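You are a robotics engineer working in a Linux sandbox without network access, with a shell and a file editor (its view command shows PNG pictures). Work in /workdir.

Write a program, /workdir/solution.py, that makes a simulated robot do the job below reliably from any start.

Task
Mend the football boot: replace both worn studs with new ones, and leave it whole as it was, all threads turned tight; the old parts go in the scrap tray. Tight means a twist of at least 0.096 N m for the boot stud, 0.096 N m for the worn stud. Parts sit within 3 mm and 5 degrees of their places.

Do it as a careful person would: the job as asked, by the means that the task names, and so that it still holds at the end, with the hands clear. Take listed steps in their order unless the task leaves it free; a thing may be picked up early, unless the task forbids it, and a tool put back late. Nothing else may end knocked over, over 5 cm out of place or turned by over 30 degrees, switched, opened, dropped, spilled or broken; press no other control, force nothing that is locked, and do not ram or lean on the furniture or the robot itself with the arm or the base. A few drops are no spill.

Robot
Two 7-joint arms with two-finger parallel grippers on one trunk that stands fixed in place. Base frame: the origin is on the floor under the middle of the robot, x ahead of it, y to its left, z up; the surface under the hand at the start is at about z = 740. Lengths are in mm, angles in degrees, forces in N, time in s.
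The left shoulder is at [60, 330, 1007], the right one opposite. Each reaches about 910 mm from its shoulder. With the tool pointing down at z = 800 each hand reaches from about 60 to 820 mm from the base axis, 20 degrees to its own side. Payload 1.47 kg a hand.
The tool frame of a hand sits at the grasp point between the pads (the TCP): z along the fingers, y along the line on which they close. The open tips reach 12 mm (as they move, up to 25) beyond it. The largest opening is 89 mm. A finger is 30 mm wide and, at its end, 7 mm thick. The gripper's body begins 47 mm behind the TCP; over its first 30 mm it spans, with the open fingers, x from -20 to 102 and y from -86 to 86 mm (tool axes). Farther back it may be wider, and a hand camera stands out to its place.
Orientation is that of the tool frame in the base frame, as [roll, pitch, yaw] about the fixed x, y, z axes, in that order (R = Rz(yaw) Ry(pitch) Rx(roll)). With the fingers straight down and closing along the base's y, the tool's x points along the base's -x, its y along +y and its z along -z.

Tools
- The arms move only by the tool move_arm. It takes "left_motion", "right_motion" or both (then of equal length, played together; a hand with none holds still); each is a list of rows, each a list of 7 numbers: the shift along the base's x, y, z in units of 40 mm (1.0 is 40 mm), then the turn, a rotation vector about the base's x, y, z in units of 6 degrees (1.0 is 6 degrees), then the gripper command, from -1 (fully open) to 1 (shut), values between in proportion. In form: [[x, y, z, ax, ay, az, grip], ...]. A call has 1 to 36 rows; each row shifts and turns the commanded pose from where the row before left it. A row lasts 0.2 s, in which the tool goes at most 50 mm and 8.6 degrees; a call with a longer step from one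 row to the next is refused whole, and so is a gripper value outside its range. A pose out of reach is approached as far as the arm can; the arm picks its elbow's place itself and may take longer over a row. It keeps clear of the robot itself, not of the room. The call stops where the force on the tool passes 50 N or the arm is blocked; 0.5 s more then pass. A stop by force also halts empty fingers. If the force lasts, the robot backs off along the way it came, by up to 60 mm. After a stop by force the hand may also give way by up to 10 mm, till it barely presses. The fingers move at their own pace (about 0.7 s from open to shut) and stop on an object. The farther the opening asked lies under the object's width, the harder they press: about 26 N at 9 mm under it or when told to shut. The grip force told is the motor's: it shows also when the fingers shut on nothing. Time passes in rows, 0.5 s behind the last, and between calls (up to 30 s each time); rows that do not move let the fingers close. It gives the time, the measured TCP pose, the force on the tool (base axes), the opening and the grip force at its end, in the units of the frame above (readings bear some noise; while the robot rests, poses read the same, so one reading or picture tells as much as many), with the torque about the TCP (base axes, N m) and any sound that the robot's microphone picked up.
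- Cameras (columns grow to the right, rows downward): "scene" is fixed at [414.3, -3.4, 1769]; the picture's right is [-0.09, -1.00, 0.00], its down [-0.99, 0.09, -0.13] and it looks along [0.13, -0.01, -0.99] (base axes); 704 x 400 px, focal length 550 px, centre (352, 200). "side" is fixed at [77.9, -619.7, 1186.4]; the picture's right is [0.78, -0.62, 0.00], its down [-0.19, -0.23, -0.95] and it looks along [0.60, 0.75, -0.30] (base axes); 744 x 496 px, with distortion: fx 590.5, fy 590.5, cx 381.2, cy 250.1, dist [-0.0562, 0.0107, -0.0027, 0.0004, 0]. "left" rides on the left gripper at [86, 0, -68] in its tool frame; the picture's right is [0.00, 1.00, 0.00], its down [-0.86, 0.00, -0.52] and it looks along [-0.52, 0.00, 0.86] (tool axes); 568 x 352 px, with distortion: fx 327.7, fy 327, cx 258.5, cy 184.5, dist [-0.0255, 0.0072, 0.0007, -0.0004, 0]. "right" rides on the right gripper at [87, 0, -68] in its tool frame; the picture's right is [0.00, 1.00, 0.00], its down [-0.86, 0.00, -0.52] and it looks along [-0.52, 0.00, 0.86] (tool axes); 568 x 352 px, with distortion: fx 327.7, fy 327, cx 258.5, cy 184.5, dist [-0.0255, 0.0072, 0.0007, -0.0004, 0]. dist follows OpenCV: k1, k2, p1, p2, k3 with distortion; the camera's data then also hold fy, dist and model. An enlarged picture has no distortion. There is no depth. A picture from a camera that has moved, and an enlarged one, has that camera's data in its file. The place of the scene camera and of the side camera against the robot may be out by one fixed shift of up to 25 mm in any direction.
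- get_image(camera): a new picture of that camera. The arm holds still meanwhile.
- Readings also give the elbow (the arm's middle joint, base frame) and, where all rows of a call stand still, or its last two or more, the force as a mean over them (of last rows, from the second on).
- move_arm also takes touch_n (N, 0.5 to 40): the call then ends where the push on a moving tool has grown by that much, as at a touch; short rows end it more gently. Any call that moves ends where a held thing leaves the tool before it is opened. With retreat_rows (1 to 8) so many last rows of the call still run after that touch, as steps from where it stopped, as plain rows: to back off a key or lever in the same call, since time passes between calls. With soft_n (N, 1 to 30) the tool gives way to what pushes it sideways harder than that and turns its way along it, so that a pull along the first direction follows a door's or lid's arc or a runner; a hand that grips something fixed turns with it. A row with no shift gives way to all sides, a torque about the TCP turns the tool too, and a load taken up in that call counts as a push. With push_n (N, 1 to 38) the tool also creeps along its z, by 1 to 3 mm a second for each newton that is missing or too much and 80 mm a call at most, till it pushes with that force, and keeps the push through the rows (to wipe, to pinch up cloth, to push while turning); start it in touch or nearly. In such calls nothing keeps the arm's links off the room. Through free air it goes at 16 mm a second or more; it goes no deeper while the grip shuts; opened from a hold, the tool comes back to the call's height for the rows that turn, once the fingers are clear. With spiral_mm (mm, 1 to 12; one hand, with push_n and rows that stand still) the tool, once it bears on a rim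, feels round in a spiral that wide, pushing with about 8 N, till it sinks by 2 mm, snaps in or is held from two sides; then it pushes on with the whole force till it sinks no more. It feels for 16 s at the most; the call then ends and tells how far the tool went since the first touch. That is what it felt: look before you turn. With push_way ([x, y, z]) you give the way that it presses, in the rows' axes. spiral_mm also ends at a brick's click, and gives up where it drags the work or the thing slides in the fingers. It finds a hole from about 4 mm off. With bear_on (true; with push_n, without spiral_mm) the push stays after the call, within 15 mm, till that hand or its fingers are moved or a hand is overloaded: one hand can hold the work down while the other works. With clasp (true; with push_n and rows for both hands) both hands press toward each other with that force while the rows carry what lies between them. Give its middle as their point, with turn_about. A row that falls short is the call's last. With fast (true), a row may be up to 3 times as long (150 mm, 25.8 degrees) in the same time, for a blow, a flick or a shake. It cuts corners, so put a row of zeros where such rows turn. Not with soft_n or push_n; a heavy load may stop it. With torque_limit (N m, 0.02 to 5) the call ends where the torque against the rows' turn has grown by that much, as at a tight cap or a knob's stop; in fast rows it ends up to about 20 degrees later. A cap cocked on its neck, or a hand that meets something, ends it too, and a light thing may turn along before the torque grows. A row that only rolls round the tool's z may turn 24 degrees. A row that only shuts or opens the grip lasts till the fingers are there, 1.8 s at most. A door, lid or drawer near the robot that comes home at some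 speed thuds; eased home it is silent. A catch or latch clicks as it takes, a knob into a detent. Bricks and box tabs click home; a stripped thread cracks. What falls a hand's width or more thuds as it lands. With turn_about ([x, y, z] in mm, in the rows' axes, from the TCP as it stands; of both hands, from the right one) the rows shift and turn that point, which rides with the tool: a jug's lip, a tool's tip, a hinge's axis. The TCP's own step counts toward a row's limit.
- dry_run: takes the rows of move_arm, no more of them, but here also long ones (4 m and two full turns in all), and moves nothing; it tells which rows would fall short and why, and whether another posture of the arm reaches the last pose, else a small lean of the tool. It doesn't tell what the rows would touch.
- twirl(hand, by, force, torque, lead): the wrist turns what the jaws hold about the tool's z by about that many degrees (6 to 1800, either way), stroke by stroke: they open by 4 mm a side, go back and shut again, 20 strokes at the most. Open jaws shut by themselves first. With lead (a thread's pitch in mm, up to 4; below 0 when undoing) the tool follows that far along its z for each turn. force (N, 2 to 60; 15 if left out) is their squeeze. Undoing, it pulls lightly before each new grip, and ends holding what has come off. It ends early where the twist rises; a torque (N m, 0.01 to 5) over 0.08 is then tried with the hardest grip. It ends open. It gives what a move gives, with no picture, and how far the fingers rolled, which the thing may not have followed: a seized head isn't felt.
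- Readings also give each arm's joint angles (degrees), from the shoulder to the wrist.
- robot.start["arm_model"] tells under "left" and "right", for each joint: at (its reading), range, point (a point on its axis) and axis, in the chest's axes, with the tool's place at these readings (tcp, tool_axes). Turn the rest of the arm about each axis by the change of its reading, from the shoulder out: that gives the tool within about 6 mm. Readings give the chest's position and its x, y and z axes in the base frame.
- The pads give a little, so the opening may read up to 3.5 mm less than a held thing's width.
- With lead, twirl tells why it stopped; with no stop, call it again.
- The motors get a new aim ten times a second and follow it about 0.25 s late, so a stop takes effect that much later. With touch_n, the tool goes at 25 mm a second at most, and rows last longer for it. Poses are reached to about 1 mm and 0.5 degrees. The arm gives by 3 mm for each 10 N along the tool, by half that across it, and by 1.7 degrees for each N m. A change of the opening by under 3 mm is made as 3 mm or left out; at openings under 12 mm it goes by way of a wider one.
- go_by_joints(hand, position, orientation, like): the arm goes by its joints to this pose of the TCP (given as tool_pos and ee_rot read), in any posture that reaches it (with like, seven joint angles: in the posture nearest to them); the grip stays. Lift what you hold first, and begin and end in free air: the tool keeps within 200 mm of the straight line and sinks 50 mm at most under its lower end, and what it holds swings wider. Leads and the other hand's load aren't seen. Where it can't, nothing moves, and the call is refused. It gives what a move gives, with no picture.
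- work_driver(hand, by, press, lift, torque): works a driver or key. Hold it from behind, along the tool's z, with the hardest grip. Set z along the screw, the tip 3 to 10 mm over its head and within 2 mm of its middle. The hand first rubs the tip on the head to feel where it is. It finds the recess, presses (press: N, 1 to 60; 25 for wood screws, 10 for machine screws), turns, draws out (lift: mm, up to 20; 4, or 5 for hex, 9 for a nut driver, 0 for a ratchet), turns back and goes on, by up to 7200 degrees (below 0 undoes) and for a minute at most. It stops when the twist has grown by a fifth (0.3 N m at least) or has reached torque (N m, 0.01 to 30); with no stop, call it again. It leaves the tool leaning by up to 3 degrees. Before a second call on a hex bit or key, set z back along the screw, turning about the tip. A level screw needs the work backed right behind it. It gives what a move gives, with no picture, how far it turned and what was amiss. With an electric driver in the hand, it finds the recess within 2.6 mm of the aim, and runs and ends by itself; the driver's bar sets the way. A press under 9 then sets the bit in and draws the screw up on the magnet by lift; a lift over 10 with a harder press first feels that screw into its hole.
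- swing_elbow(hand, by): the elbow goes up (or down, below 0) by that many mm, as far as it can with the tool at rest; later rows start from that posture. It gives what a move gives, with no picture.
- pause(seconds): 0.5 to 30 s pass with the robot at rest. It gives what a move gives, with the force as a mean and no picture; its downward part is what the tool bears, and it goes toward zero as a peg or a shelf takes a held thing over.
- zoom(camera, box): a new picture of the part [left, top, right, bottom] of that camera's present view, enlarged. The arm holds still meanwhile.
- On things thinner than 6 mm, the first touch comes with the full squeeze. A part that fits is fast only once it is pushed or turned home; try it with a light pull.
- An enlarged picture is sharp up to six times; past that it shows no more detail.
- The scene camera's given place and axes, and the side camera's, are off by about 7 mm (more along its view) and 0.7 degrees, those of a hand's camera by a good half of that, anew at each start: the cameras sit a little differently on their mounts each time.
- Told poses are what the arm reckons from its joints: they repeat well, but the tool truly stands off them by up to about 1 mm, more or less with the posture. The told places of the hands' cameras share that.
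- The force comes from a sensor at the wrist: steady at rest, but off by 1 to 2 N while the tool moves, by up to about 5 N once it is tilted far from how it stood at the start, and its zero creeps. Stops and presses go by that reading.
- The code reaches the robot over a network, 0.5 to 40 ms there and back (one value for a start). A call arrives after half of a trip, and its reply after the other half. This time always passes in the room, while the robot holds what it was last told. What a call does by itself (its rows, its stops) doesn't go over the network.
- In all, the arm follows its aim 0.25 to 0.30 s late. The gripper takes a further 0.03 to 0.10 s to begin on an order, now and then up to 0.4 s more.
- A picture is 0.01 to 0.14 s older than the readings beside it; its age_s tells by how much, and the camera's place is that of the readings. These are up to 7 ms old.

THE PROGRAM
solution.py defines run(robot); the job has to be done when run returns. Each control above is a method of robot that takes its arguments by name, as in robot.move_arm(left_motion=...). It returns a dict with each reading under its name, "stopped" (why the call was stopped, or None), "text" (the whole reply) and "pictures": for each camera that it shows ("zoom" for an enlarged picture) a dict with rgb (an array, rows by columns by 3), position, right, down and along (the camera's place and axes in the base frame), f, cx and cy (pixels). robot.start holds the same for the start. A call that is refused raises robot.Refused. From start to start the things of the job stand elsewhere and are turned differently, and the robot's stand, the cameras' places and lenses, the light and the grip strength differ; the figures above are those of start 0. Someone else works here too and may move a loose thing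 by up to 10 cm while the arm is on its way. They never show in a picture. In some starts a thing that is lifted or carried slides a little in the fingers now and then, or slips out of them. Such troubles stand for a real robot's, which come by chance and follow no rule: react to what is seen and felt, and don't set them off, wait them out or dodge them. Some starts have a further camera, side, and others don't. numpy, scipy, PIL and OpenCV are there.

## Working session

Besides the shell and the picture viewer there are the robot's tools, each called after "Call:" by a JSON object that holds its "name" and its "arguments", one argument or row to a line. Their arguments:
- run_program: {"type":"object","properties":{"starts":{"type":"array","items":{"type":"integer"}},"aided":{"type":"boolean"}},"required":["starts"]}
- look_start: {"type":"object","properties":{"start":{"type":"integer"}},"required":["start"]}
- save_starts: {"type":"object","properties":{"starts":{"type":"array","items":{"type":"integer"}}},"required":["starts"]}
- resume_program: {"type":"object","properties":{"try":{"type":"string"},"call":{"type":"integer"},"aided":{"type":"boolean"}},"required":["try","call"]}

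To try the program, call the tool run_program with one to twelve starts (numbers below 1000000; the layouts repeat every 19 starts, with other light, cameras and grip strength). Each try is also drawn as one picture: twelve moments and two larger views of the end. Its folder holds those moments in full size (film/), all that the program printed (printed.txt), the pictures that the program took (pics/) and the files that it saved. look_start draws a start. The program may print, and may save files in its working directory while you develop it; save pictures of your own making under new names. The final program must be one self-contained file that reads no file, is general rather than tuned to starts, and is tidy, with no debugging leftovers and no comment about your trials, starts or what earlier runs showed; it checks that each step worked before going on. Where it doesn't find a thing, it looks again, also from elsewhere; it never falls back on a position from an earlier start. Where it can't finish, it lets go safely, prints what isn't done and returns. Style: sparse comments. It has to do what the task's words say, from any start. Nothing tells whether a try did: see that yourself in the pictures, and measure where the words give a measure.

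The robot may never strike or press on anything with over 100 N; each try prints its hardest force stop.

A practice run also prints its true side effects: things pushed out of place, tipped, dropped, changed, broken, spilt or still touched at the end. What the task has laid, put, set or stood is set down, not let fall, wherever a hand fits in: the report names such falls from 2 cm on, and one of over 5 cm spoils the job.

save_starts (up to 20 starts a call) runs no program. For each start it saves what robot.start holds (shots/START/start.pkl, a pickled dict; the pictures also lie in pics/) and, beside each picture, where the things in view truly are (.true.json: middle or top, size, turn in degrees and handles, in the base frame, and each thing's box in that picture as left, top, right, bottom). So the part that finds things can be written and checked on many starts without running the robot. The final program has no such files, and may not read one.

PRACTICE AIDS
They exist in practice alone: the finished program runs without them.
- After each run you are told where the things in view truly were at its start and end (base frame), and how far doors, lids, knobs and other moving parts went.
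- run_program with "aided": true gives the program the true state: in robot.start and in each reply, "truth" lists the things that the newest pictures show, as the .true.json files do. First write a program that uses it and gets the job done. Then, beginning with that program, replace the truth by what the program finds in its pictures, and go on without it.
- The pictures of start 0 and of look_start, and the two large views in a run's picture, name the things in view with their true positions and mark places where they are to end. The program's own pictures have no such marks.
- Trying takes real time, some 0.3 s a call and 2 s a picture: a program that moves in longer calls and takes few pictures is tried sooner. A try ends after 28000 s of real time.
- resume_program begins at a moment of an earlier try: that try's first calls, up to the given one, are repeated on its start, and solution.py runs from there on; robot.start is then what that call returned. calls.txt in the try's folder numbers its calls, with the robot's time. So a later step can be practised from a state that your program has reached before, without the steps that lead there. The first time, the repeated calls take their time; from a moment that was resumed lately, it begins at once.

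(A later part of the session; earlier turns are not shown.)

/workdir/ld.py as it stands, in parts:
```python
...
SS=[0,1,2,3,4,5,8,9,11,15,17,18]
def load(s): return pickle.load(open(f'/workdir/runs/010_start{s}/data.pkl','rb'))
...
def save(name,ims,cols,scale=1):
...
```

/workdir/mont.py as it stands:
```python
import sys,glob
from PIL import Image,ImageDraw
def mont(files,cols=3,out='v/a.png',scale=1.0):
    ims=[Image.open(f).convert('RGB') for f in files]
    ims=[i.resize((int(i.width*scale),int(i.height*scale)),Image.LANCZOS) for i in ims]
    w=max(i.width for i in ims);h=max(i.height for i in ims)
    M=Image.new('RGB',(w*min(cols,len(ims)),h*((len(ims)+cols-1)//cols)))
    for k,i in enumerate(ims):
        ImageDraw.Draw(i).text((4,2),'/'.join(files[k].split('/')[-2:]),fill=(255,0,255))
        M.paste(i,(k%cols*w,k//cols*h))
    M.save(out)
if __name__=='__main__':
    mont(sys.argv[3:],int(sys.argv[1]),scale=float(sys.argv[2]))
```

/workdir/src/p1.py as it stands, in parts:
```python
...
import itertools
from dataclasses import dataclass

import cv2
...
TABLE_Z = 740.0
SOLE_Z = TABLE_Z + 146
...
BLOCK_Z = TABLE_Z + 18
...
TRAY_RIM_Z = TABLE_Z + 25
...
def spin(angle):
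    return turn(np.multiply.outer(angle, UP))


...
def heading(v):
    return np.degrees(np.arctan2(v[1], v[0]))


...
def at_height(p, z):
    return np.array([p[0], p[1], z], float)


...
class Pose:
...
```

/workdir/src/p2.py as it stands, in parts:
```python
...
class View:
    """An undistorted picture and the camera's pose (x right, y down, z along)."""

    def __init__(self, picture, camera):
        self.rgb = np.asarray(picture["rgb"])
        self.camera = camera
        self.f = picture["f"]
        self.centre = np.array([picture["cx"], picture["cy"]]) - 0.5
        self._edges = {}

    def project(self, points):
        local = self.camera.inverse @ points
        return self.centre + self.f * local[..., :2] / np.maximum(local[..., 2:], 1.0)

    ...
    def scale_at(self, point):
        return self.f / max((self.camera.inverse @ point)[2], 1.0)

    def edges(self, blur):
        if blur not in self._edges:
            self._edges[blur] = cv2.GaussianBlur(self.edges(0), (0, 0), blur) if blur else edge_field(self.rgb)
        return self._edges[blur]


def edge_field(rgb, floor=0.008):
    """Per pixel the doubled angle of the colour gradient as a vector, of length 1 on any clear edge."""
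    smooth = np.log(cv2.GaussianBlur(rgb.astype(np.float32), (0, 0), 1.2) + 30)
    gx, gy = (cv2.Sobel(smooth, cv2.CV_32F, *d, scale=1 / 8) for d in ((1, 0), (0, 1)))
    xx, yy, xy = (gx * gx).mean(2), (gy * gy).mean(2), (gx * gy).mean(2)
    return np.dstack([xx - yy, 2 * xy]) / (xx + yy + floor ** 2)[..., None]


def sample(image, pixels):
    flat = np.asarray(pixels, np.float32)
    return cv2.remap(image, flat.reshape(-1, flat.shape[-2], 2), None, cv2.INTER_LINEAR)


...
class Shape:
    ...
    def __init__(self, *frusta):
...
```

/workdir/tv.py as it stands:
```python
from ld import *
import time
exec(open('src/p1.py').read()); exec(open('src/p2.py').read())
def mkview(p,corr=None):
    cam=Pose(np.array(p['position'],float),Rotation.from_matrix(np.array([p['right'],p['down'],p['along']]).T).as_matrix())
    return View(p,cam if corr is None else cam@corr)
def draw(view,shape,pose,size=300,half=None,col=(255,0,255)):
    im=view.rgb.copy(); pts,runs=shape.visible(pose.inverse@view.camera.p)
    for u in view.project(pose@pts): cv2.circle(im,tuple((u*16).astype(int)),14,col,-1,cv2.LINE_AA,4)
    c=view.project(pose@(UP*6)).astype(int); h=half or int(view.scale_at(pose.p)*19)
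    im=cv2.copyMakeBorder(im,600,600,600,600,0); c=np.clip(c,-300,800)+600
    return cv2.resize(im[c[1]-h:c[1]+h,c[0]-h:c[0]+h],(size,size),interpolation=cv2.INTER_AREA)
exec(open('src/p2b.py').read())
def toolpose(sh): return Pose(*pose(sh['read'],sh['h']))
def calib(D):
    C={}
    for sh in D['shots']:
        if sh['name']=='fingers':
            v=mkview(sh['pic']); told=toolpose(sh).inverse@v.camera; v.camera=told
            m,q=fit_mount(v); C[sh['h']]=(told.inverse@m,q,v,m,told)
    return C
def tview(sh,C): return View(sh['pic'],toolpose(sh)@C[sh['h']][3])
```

View /workdir/v/a.png

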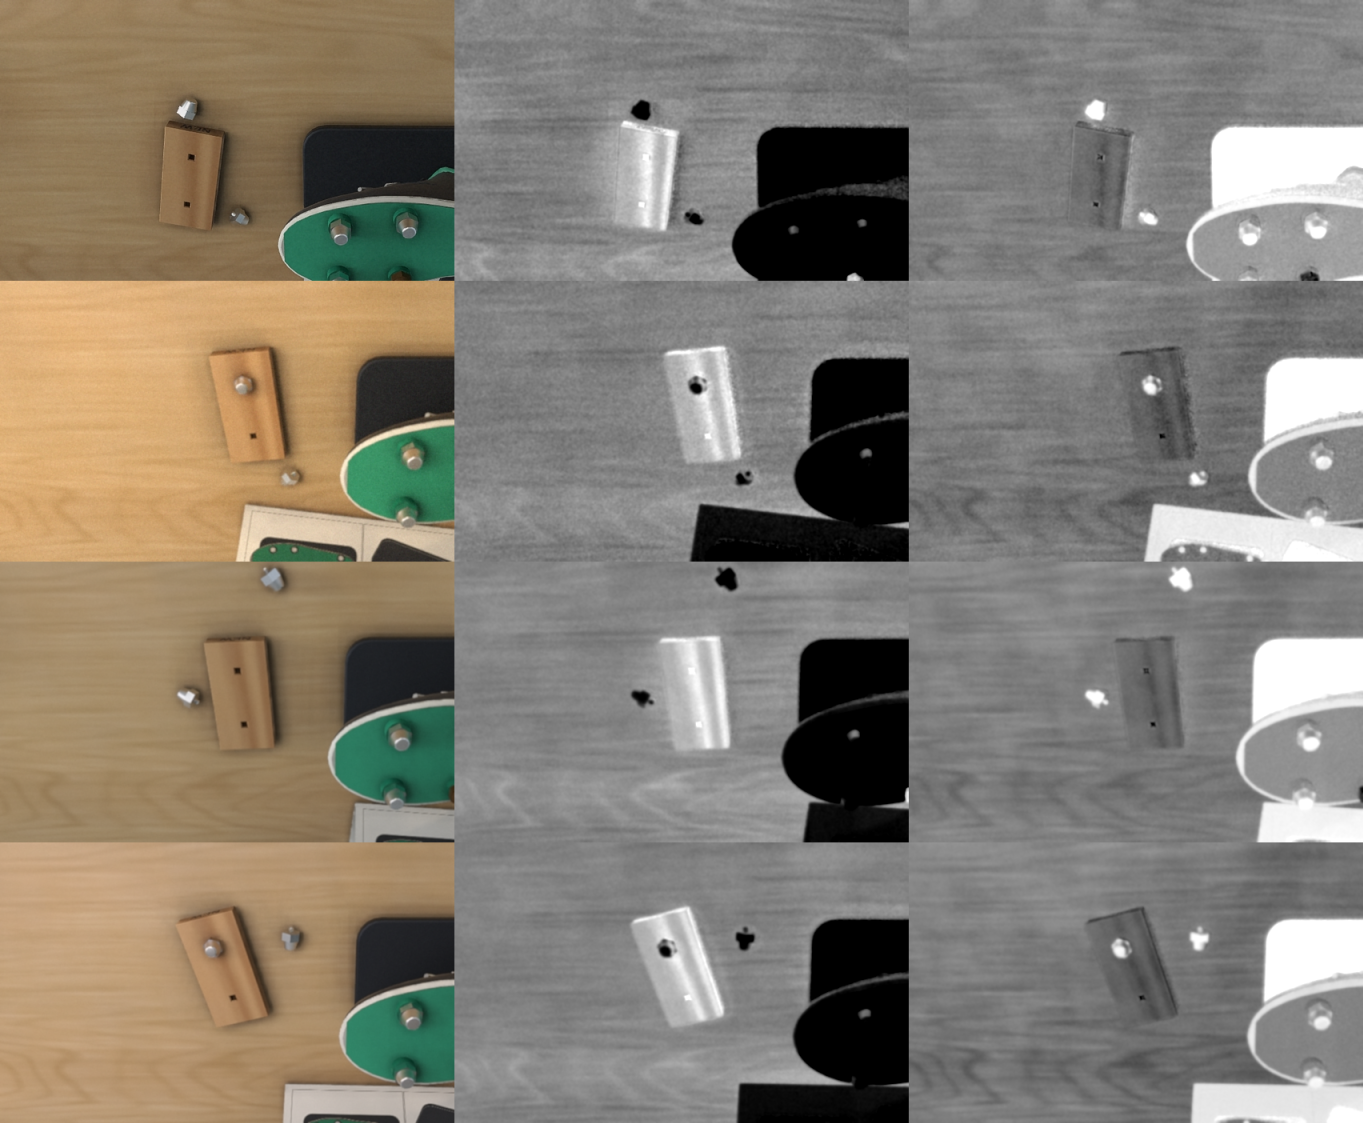

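```bash
cd /workdir; python - <<'E'
from tv import *
acc=0;n=0
for s in SS[:-1]:
    D=load(s); C=calib(D); T={t['name']:t for t in D['truth']}; b=T['football boot']['centre']
    for sh in D['shots']:
        if sh['name']=='survey':
            v=tview(sh,C); L=np.log(v.rgb.astype('f4')+8); L-=np.median(L[:90].reshape(-1,3),0)
            X,Y=np.meshgrid(np.arange(-70,71),np.arange(-160,161),indexing='ij')
            acc=acc+sample((L[...,0]-L[...,1]<-.6).astype('f4'),v.project(np.dstack([X+b[0],Y+b[1],X*0+886.]))); n+=1
m=(acc/n>.4).astype('u1'); c=max(cv2.findContours(m,cv2.RETR_EXTERNAL,cv2.CHAIN_APPROX_NONE)[0],key=len)
print((cv2.approxPolyDP(c,1.6,True)[:,0,::-1]-[70,160]).tolist())
print([(t['name'][:4],np.round(np.array(t['centre'])-b,1).tolist()) for t in D['truth'] if t['name'].endswith('stud')])
for s in SS:
    D=load(s); print(s,[(t['name'],t.get('centre'),t['size'],t['yaw']) for t in D['truth'] if t['name'] in('leaflet',)][:1])
cv2.imwrite('v/a.png',cv2.resize((acc/n*255).astype('u1'),None,fx=2,fy=2))
E
```

```text
[[1, -132], [18, -131], [31, -119], [38, -108], [41, -97], [40, -93], [36, -91], [38, -83], [45, -79], [47, -55], [42, -39], [32, -36], [28, -31], [29, -25], [39, -18], [39, -7], [31, 21], [32, 84], [25, 98], [27, 112], [24, 120], [15, 130], [11, 132], [-10, 132], [-22, 121], [-27, 110], [-27, 101], [-30, 98], [-36, 32], [-44, -23], [-44, -51], [-37, -89], [-26, -116], [-14, -130]]
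[('boot', [-33.0, -266.0, -52.0]), ('boot', [21.0, 97.0, 83.0]), ('boot', [-31.0, -28.0, 83.0]), ('boot', [-39.0, -188.0, -68.0]), ('boot', [-24.0, -84.0, 83.0]), ('boot', [32.0, -84.0, 83.0]), ('worn', [-22.0, 97.0, 80.0]), ('worn', [31.0, -28.0, 80.0])]
0 []
1 []
2 []
3 []
4 []
5 []
8 []
9 []
11 []
15 []
17 []
18 []
```

```bash
cd /workdir; python - <<'E'
import re
s=open('src/p2.py').read()
s=s.replace('''    def __init__(self, picture, camera):
        self.rgb = np.asarray(picture["rgb"])
        self.camera = camera
''','''    def __init__(self, picture, camera, wood=0.0):
        self.rgb = np.asarray(picture["rgb"])
        self.camera = camera
        self.wood = wood
''')
s=s.replace('''    def edges(self, blur):''','''    @cached_property
    def tint(self):
        """Redness, blueness and lightness, as logarithms of ratios to the table's wood."""
        logs = log_colour(self.rgb) - self.wood
        return logs[..., 0] - logs[..., 1], logs[..., 2] - logs[..., 1], logs.mean(2)

    def edges(self, blur):''')
s=s.replace('''def edge_field(''','''def log_colour(rgb):
    return np.log(cv2.GaussianBlur(rgb.astype(np.float32), (0, 0), 0.8) + 8)


def edge_field(''')
s=s.replace('''    flat = np.asarray(pixels, np.float32)
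    return cv2.remap(image, flat''','''    flat = np.asarray(pixels, np.float32)
    return cv2.remap(np.asarray(image, np.float32), flat''')
open('src/p2.py','w').write(s)
s=open('src/p1.py').read()
s=s.replace('from dataclasses import dataclass\n','from dataclasses import dataclass, field\nfrom functools import cached_property\n')
open('src/p1.py','w').write(s)
E
cat > src/p3.py <<'E'
# ---------------------------------------------------------------- finding things by colour

SOLE_OUTLINE = np.array([(1, -133), (18, -131), (32, -118), (42, -95), (47, -58), (42, -18), (31, 21), (32, 84),
                         (28, 112), (14, 132), (-10, 132), (-23, 120), (-30, 98), (-36, 32), (-44, -23), (-44, -51),
                         (-37, -89), (-26, -116), (-14, -130)])
SOCKETS = np.array([(-21.5, 97), (21.5, 97), (-31, -28), (31, -28), (-24, -84), (32, -84)])
TRAY_HALF = np.array([60, 50])
BLOCK_HALF = np.array([60, 30])
CARD_HALF = np.array([20, 210])


def green(red, blue, light):
    return np.clip((-red - 0.55) / 0.15, -1, 1)


def scarlet(red, blue, light):
    return np.clip((red - 0.45) / 0.1, -1, 1)


def orange(red, blue, light):
    return np.clip(red / 0.08, -1, 1) * (np.abs(red) < 0.25) * (blue < 0.1)


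def paper(red, blue, light):
    return 1.0 * ((blue > 0.12) & (light > -0.25)) - ((np.abs(red) < 0.15) & (np.abs(blue) < 0.08))


def silver(red, blue, light):
    return (blue > 0.1) & (light > -0.65) & (red > -0.45) & (red < 0.1)


def brown(red, blue, light):
    return (red > 0.05) & (red < 0.4) & (blue < -0.08) & (light < -0.5)


def rectangle(half):
    return half * np.array([(1, 1), (-1, 1), (-1, -1), (1, -1)])


def find_outline(views, colour, outline, z, yaws, least):
    """The pose of a level patch of this colour and outline at height z, or None."""
    centre, yaw = np.array([600.0, 0.0]), 0
    extent = np.linalg.norm(outline, axis=1).max() + 16
    marks = [colour(*view.tint) for view in views]
    for step, half, turns in ((4, (360, 620), yaws), (1, (extent + 10,) * 2, np.arange(-4, 4.1))):
        xs, ys = (c + np.arange(-h, h + 1, step) for c, h in zip(centre, half))
        grid = np.stack(np.broadcast_arrays(xs[None], ys[:, None], z), -1)
        pixels = [view.project(grid) for view in views]
        seen = sum(sample(np.ones_like(mark), at) for mark, at in zip(marks, pixels))
        evidence = sum(sample(mark, at) for mark, at in zip(marks, pixels)) / np.maximum(seen, 1)
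        size, found = int(extent / step), []
        for angle in yaw + np.asarray(turns):
            corners = np.round((outline @ spin(angle)[:2, :2].T / step + size) * 16).astype(np.int32)
            inside, border = np.zeros((2, 2 * size + 1, 2 * size + 1), np.uint8)
            cv2.fillPoly(inside, [corners], 1, shift=4)
            cv2.polylines(border, [corners], True, 1, 24 // step, shift=4)
            ring, inside = border > inside, inside if step > 1 else inside & border
            match = cv2.filter2D(evidence, -1, inside / inside.sum() - ring / ring.sum(),
                                 borderType=cv2.BORDER_CONSTANT)
            found.append((match.max(), angle, grid.reshape(-1, 3)[match.argmax(), :2]))
        score, yaw, centre = max(found, key=lambda entry: entry[0])
        if step > 1 and score < least:
            return None
    return Pose(at_height(centre, 0), spin(yaw))


def find_specks(view, colour, z):
    """Pixels at which a stud-sized speck of this colour shows, the likeliest first."""
    xs, ys = np.arange(200, 1000, 2.0), np.arange(-650, 650, 2.0)
    pixels = view.project(np.stack(np.broadcast_arrays(xs[None], ys[:, None], z), -1))
    marks = sample(colour(*view.tint), pixels)
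    speck = cv2.GaussianBlur(marks, (0, 0), 2) - 2 * cv2.GaussianBlur(marks, (0, 0), 7)
    peaks = (speck > 0.06) & (speck == cv2.dilate(speck, np.ones((11, 11))))
    return pixels[peaks][np.argsort(-speck[peaks])]


def share_of(view, colour, point, radius=6):
    """The share of a disc around a point that has this colour."""
    steps = np.linspace(-1, 1, 9)
    disc = np.array([(x, y) for x in steps for y in steps if np.hypot(x, y) <= 1])
    return float(sample(colour(*view.tint) > 0, view.project(point) + disc * radius * view.scale_at(point)).mean())


E
cat >> tv.py <<'E'
exec(open('src/p3.py').read())
def wood(D,h): return np.median(log_colour([s for s in D['shots'] if s['name']=='fingers' and s['h']==h][0]['pic']['rgb'][:150]).reshape(-1,3),0)
def wview(D,sh,C): return View(sh['pic'],toolpose(sh)@C[sh['h']][3],wood(D,sh['h']))
E
cat > t6.py <<'E'
from tv import *
ims=[]
for s in SS:
    D=load(s); C=calib(D); T={t['name']:t for t in D['truth']}
    V=[wview(D,sh,C) for sh in D['shots'] if sh['name']=='survey']; t0=time.time()
    dw=[(np.median(log_colour(v.rgb[:90]).reshape(-1,3),0)-v.wood).round(2).tolist() for v in V]
    R={'football boot':(find_outline(V,green,SOLE_OUTLINE,SOLE_Z,range(0,360,6),1),SOLE_OUTLINE,SOLE_Z,90),
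       'scrap tray':(find_outline(V[:1],scarlet,rectangle(TRAY_HALF+[5,3]),TABLE_Z+13,range(0,180,6),1),rectangle(TRAY_HALF),TRAY_RIM_Z,90),
       'stud block':(find_outline(V[1:],orange,rectangle(BLOCK_HALF),BLOCK_Z,range(0,180,6),.3),rectangle(BLOCK_HALF),BLOCK_Z,90),
       'card':(find_outline(V,paper,rectangle(CARD_HALF),TABLE_Z,range(-30,31,6),.3),rectangle(CARD_HALF),TABLE_Z,90)}
    o=[]; im=[v.rgb.copy() for v in V]
    for n,(p,ol,z,dy) in R.items():
        if p is None: o.append(n+' NONE'); continue
        for v,i in zip(V,im): cv2.polylines(i,[(v.project(p@np.c_[ol,np.full(len(ol),z)])*16).astype(int)],True,(255,0,255),1,cv2.LINE_AA,4)
        if n in T:
            c=T[n].get('centre',T[n].get('top')); o.append('%s %s %.0f'%(n[-5:],(p.p[:2]-c[:2]).round(0),(heading(p.R[:,0])-T[n]['yaw']-dy+90)%180-90))
    b=R['football boot'][0]
    for v,i in zip(V,im):
        for col,cc in ((silver,(0,255,255)),(brown,(255,255,0))):
            for u in find_specks(v,col,750)[:14]: cv2.circle(i,tuple(u.astype(int)),11,cc,1)
    print(s,dw,' | '.join(o),[round(share_of(V[0],brown,b@[*k,900],5),1) for k in SOCKETS],'%.1fs'%(time.time()-t0))
    ims+=[im[0][60:260,:400],im[1][60:260,120:520]]
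save('a',ims,4)
E
python t6.py
```

```text
0 [[-0.10999999940395355, -0.09000000357627869, -0.07000000029802322], [-0.019999999552965164, -0.009999999776482582, 0.019999999552965164]]  boot [ 1. -0.] 0 |  tray [ 4. -2.] 2 | block [-1.  5.] 0 [1.0, 0.0, 0.0, 1.0, 0.0, 0.0] 1.3s
1 [[0.07999999821186066, 0.07999999821186066, 0.10000000149011612], [0.029999999329447746, 0.019999999552965164, 0.03999999910593033]]  boot [-1. -0.] 0 |  tray [7. 1.] -2 | block [-6.  3.] 1 [0.9, 0.0, 0.0, 0.7, 0.0, 0.0] 1.1s
2 [[0.07999999821186066, 0.09000000357627869, 0.11999999731779099], [0.009999999776482582, 0.009999999776482582, 0.019999999552965164]]  boot [-1. -1.] 0 |  tray [ 5. -3.] 0 | block [-4.  4.] 0 [1.0, 0.0, 0.0, 0.9, 0.0, 0.0] 1.0s
3 [[0.07999999821186066, 0.09000000357627869, 0.10999999940395355], [0.03999999910593033, 0.029999999329447746, 0.03999999910593033]]  boot [-1. -0.] 0 |  tray [3. 3.] 0 | block [-5.  3.] 0 [0.9, 0.0, 0.0, 0.8, 0.0, 0.0] 1.0s
4 [[0.23000000417232513, 0.25, 0.27000001072883606], [0.05000000074505806, 0.05999999865889549, 0.07999999821186066]]  boot [-1. -0.] 0 |  tray [ 3. -1.] -2 | block [-5.  4.] 0 [0.9, 0.0, 0.0, 0.5, 0.0, 0.0] 1.0s
5 [[0.019999999552965164, 0.019999999552965164, 0.029999999329447746], [0.009999999776482582, -0.0, -0.0]]  boot [-0.  1.] 0 |  tray [5. 0.] 0 | block [-3.  5.] -1 [1.0, 0.0, 0.0, 0.9, 0.0, 0.0] 1.0s
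8 [[0.07000000029802322, 0.07999999821186066, 0.10999999940395355], [-0.009999999776482582, -0.0, 0.019999999552965164]]  boot [-0. -0.] 0 |  tray [4. 1.] -2 | block [-2.  3.] -1 [1.0, 0.0, 0.0, 1.0, 0.0, 0.0] 1.0s
9 [[0.12999999523162842, 0.14000000059604645, 0.18000000715255737], [-0.05000000074505806, -0.03999999910593033, -0.009999999776482582]]  boot [-0. -3.] 0 |  tray [5. 3.] 3 | block [-5. -0.] 0 [0.6, 0.0, 0.0, 0.4, 0.0, 0.0] 1.5s
11 [[-0.029999999329447746, -0.029999999329447746, -0.009999999776482582], [-0.10000000149011612, -0.10999999940395355, -0.10000000149011612]]  boot [-0. -1.] 0 |  tray [3. 4.] -2 | block [-2.  1.] 1 [0.7, 0.0, 0.0, 0.5, 0.0, 0.0] 0.9s
15 [[-0.029999999329447746, -0.019999999552965164, 0.0], [0.05999999865889549, 0.05999999865889549, 0.07000000029802322]]  boot [-0. -1.] 0 |  tray [2. 1.] 0 | block [ 1. -0.] 0 [1.0, 0.0, 0.0, 1.0, 0.0, 0.0] 0.7s
17 [[0.029999999329447746, 0.05000000074505806, 0.07000000029802322], [0.10999999940395355, 0.10999999940395355, 0.12999999523162842]]  boot [1. 1.] 0 |  tray [ 3. -1.] 2 | block [-1.  5.] 0 [1.0, 0.0, 0.0, 1.0, 0.0, 0.0] 0.7s
18 [[-0.12999999523162842, -0.11999999731779099, -0.10000000149011612], [0.009999999776482582, 0.019999999552965164, 0.05999999865889549]]  boot [3. 2.] 0 |  tray [ 3. -3.] -1 | block [-1.  9.] -1 [0.8, 0.0, 0.0, 0.8, 0.0, 0.0] 0.7s
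```

View /workdir/v/a.png

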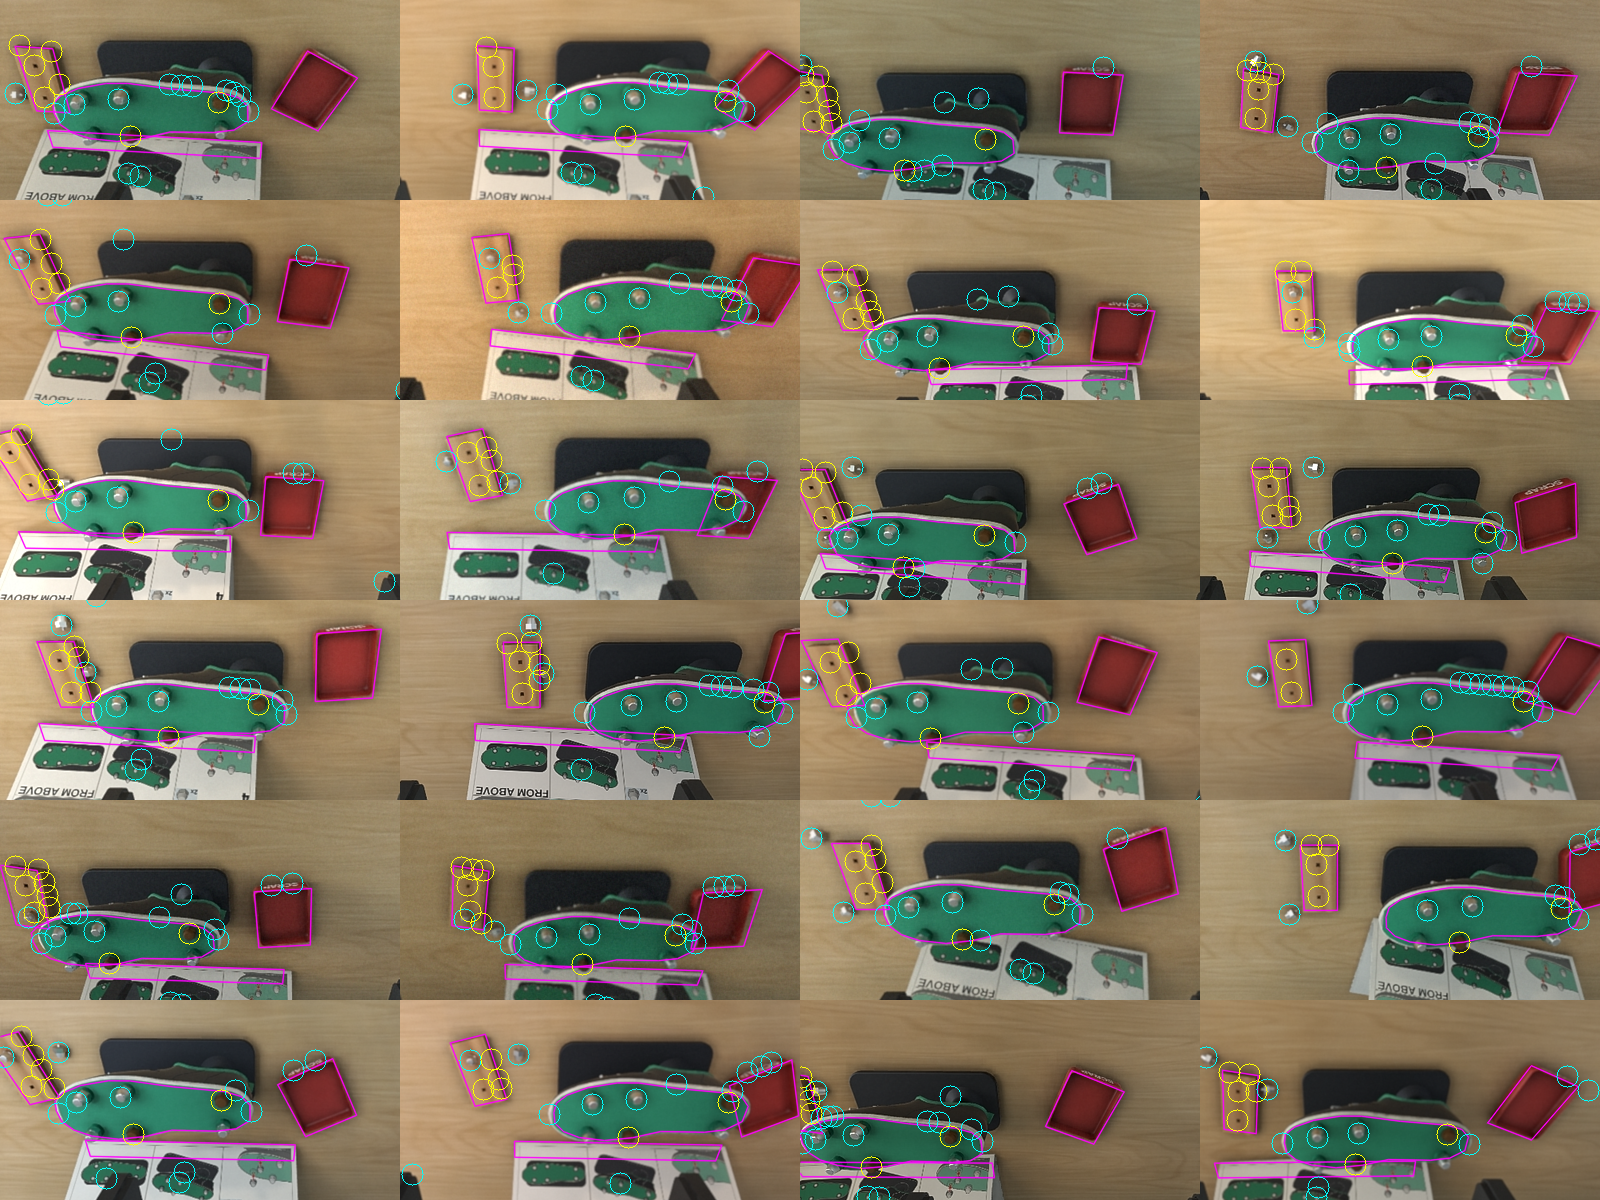

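```bash
cd /workdir; grep -h -n "twirl" e[1-6].py | cut -c1-220; grep -h -i -E "rolled|twist|come off|sank" runs/00[3-9]*/printed.txt | cut -c1-260 | sort | uniq | head -30; python - <<'E'
from ld import *
D=load(0); print(D['start']['arm_model']['right']); print([k for k in D['start']])
E
ls runs/005_start0/*.png runs/004_start0/*.png
```

```text
20:    r=x.call('twirl',hand=h,by=-360,lead=-1.0); x.say(h,'twirl')
23:    r=x.call('twirl',hand=h,by=-360,lead=-1.0); x.say(h,'twirl')
26:    r=x.call('twirl',hand=h,by=-1440,lead=-1.0); x.say(h,'twirl')
4:    r=x.call('twirl',hand=h,by=-720,lead=-0.8); x.say(h,'twirl'); print('real',time.time()-t)
7:        r=x.call('twirl',hand=h,by=1800,lead=0.8,torque=0.05); x.say(h,'twirl'); print('real',time.time()-t)
     > fingers rolled: -360.0
     > fingers rolled: -520.0
     > fingers rolled: -910.0
     > fingers rolled: 1210.0
     > fingers rolled: 818.0
     > stopped in row 2 (left hand): it sank and bears again, or is held from two sides; the commanded pose is now the measured one
     > stopped: it has come off its thread and is still held
     > stopped: the twist at the wrist rose to the torque asked for
 t 256.3 [586.8, 96.6, 925.9] [-179.8, 0.5, 139.5] F [0.9, 0.5, 0.8] M [-0.04, -0.01, 0.01] gap 16.9 25.6 q [38.3, 22.8, -17.3, 95.0, 7.9, 62.9, 158.2] STOP stopped in row 2 (left hand): it sank and bears again, or is held from two sides; the commanded pose is
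 t 270.5 [586.1, 97.3, 926.0] [179.9, 1.1, 140.0] F [1.3, -0.2, 0.6] M [-0.06, 0.04, 0.02] gap 16.9 26.1 q [38.6, 22.1, -17.4, 96.2, 7.6, 61.7, 158.8] STOP stopped in row 2 (left hand): it sank and bears again, or is held from two sides; the commanded pose is 
twirl t 190.1 [585.9, 97.3, 930.6] [-179.7, 0.5, 139.8] F [0.2, 0.1, 0.0] M [-0.04, 0.03, 0.0] gap 16.9 25.9 q [38.6, 22.4, -17.7, 94.9, 7.9, 63.5, 158.5] STOP it has come off its thread and is still held
twirl t 323.3 [585.8, 98.4, 922.1] [178.7, -0.3, -55.1] F [0.2, 0.2, 0.0] M [-0.05, 0.04, 0.0] gap 26.0 0.1 q [11.5, 23.0, 14.0, 94.8, -4.6, 63.2, -28.5] STOP the twist at the wrist rose to the torque asked for
{'at': [70.3, -26.65, -27.59, 102.65, -12.21, 101.04, -137.17], 'range': [[-175.0, 175.0], [-116.0, 118.0], [-175.0, 175.0], [-3.0, 181.0], [-175.0, 175.0], [-95.0, 178.0], [-175.0, 175.0]], 'point': [[60.0, -330.0, 0.0], [60.0, -330.0, 0.0], [15.7, -453.8, 261.9], [52.6, -422.8, 282.7], [299.4, -216.0, 422.9], [299.4, -216.0, 422.9], [355.1, -164.2, 326.0]], 'axis': [[0.0, 0.0, 1.0], [-0.9415, 0.337, 0.0], [-0.1512, -0.4224, 0.8937], [-0.695, 0.6884, 0.2077], [0.719, 0.6679, 0.1922], [-0.6806, 0.7327, 0.0001], [0.0004, 0.0006, -1.0]], 'slides': [False, False, False, False, False, False, False], 'tcp': [355.1, -164.1, 176.2], 'tool_axes': [[-1.0, -0.001, -0.0004], [-0.001, 1.0, 0.0006], [0.0004, 0.0006, -1.0]]}
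['stopped', 'text', 't', 'left_tool_pos', 'left_ee_rot', 'left_contact_force', 'left_moment', 'left_finger_gap', 'left_finger_force', 'left_joint angles', 'left_elbow', 'right_tool_pos', 'right_ee_rot', 'right_contact_force', 'right_moment', 'right_finger_gap', 'right_finger_force', 'right_joint angles', 'right_elbow', 'chest position', 'chest axes', 'truth', 'arm_model']
runs/004_start0/film.png
runs/004_start0/z01_above.png
runs/004_start0/z02_down.png
runs/004_start0/z03_down.png
runs/004_start0/z04_grip.png
runs/004_start0/z05_tw1.png
runs/004_start0/z06_tw2.png
runs/004_start0/z07_tw3.png
runs/004_start0/z08_tw3.png
runs/005_start0/film.png
runs/005_start0/z01_off.png
runs/005_start0/z02_up.png
runs/005_start0/z03_up.png
runs/005_start0/z04_hole.png
runs/005_start0/z05_set.png
runs/005_start0/z06_released.png
runs/005_start0/z07_released.png
```

```bash
cd /workdir; python mont.py 2 1 runs/005_start0/z04_hole.png runs/005_start0/z02_up.png runs/005_start0/z03_up.png runs/005_start0/z07_released.png; python - <<'E'
import pickle,numpy as np
q,r=pickle.load(open('runs/005_start0/z04_hole.pkl','rb')); print(q['f'],q['cx'],q['cy'],q['position'],r['left_tool_pos'],r['left_ee_rot'])
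E
```

```text
2945.9 283.5 67.2 [ 519.7  154.1 1022.6] [586.7, 97.5, 955.7] [-179.8, 0.5, 139.8]
```

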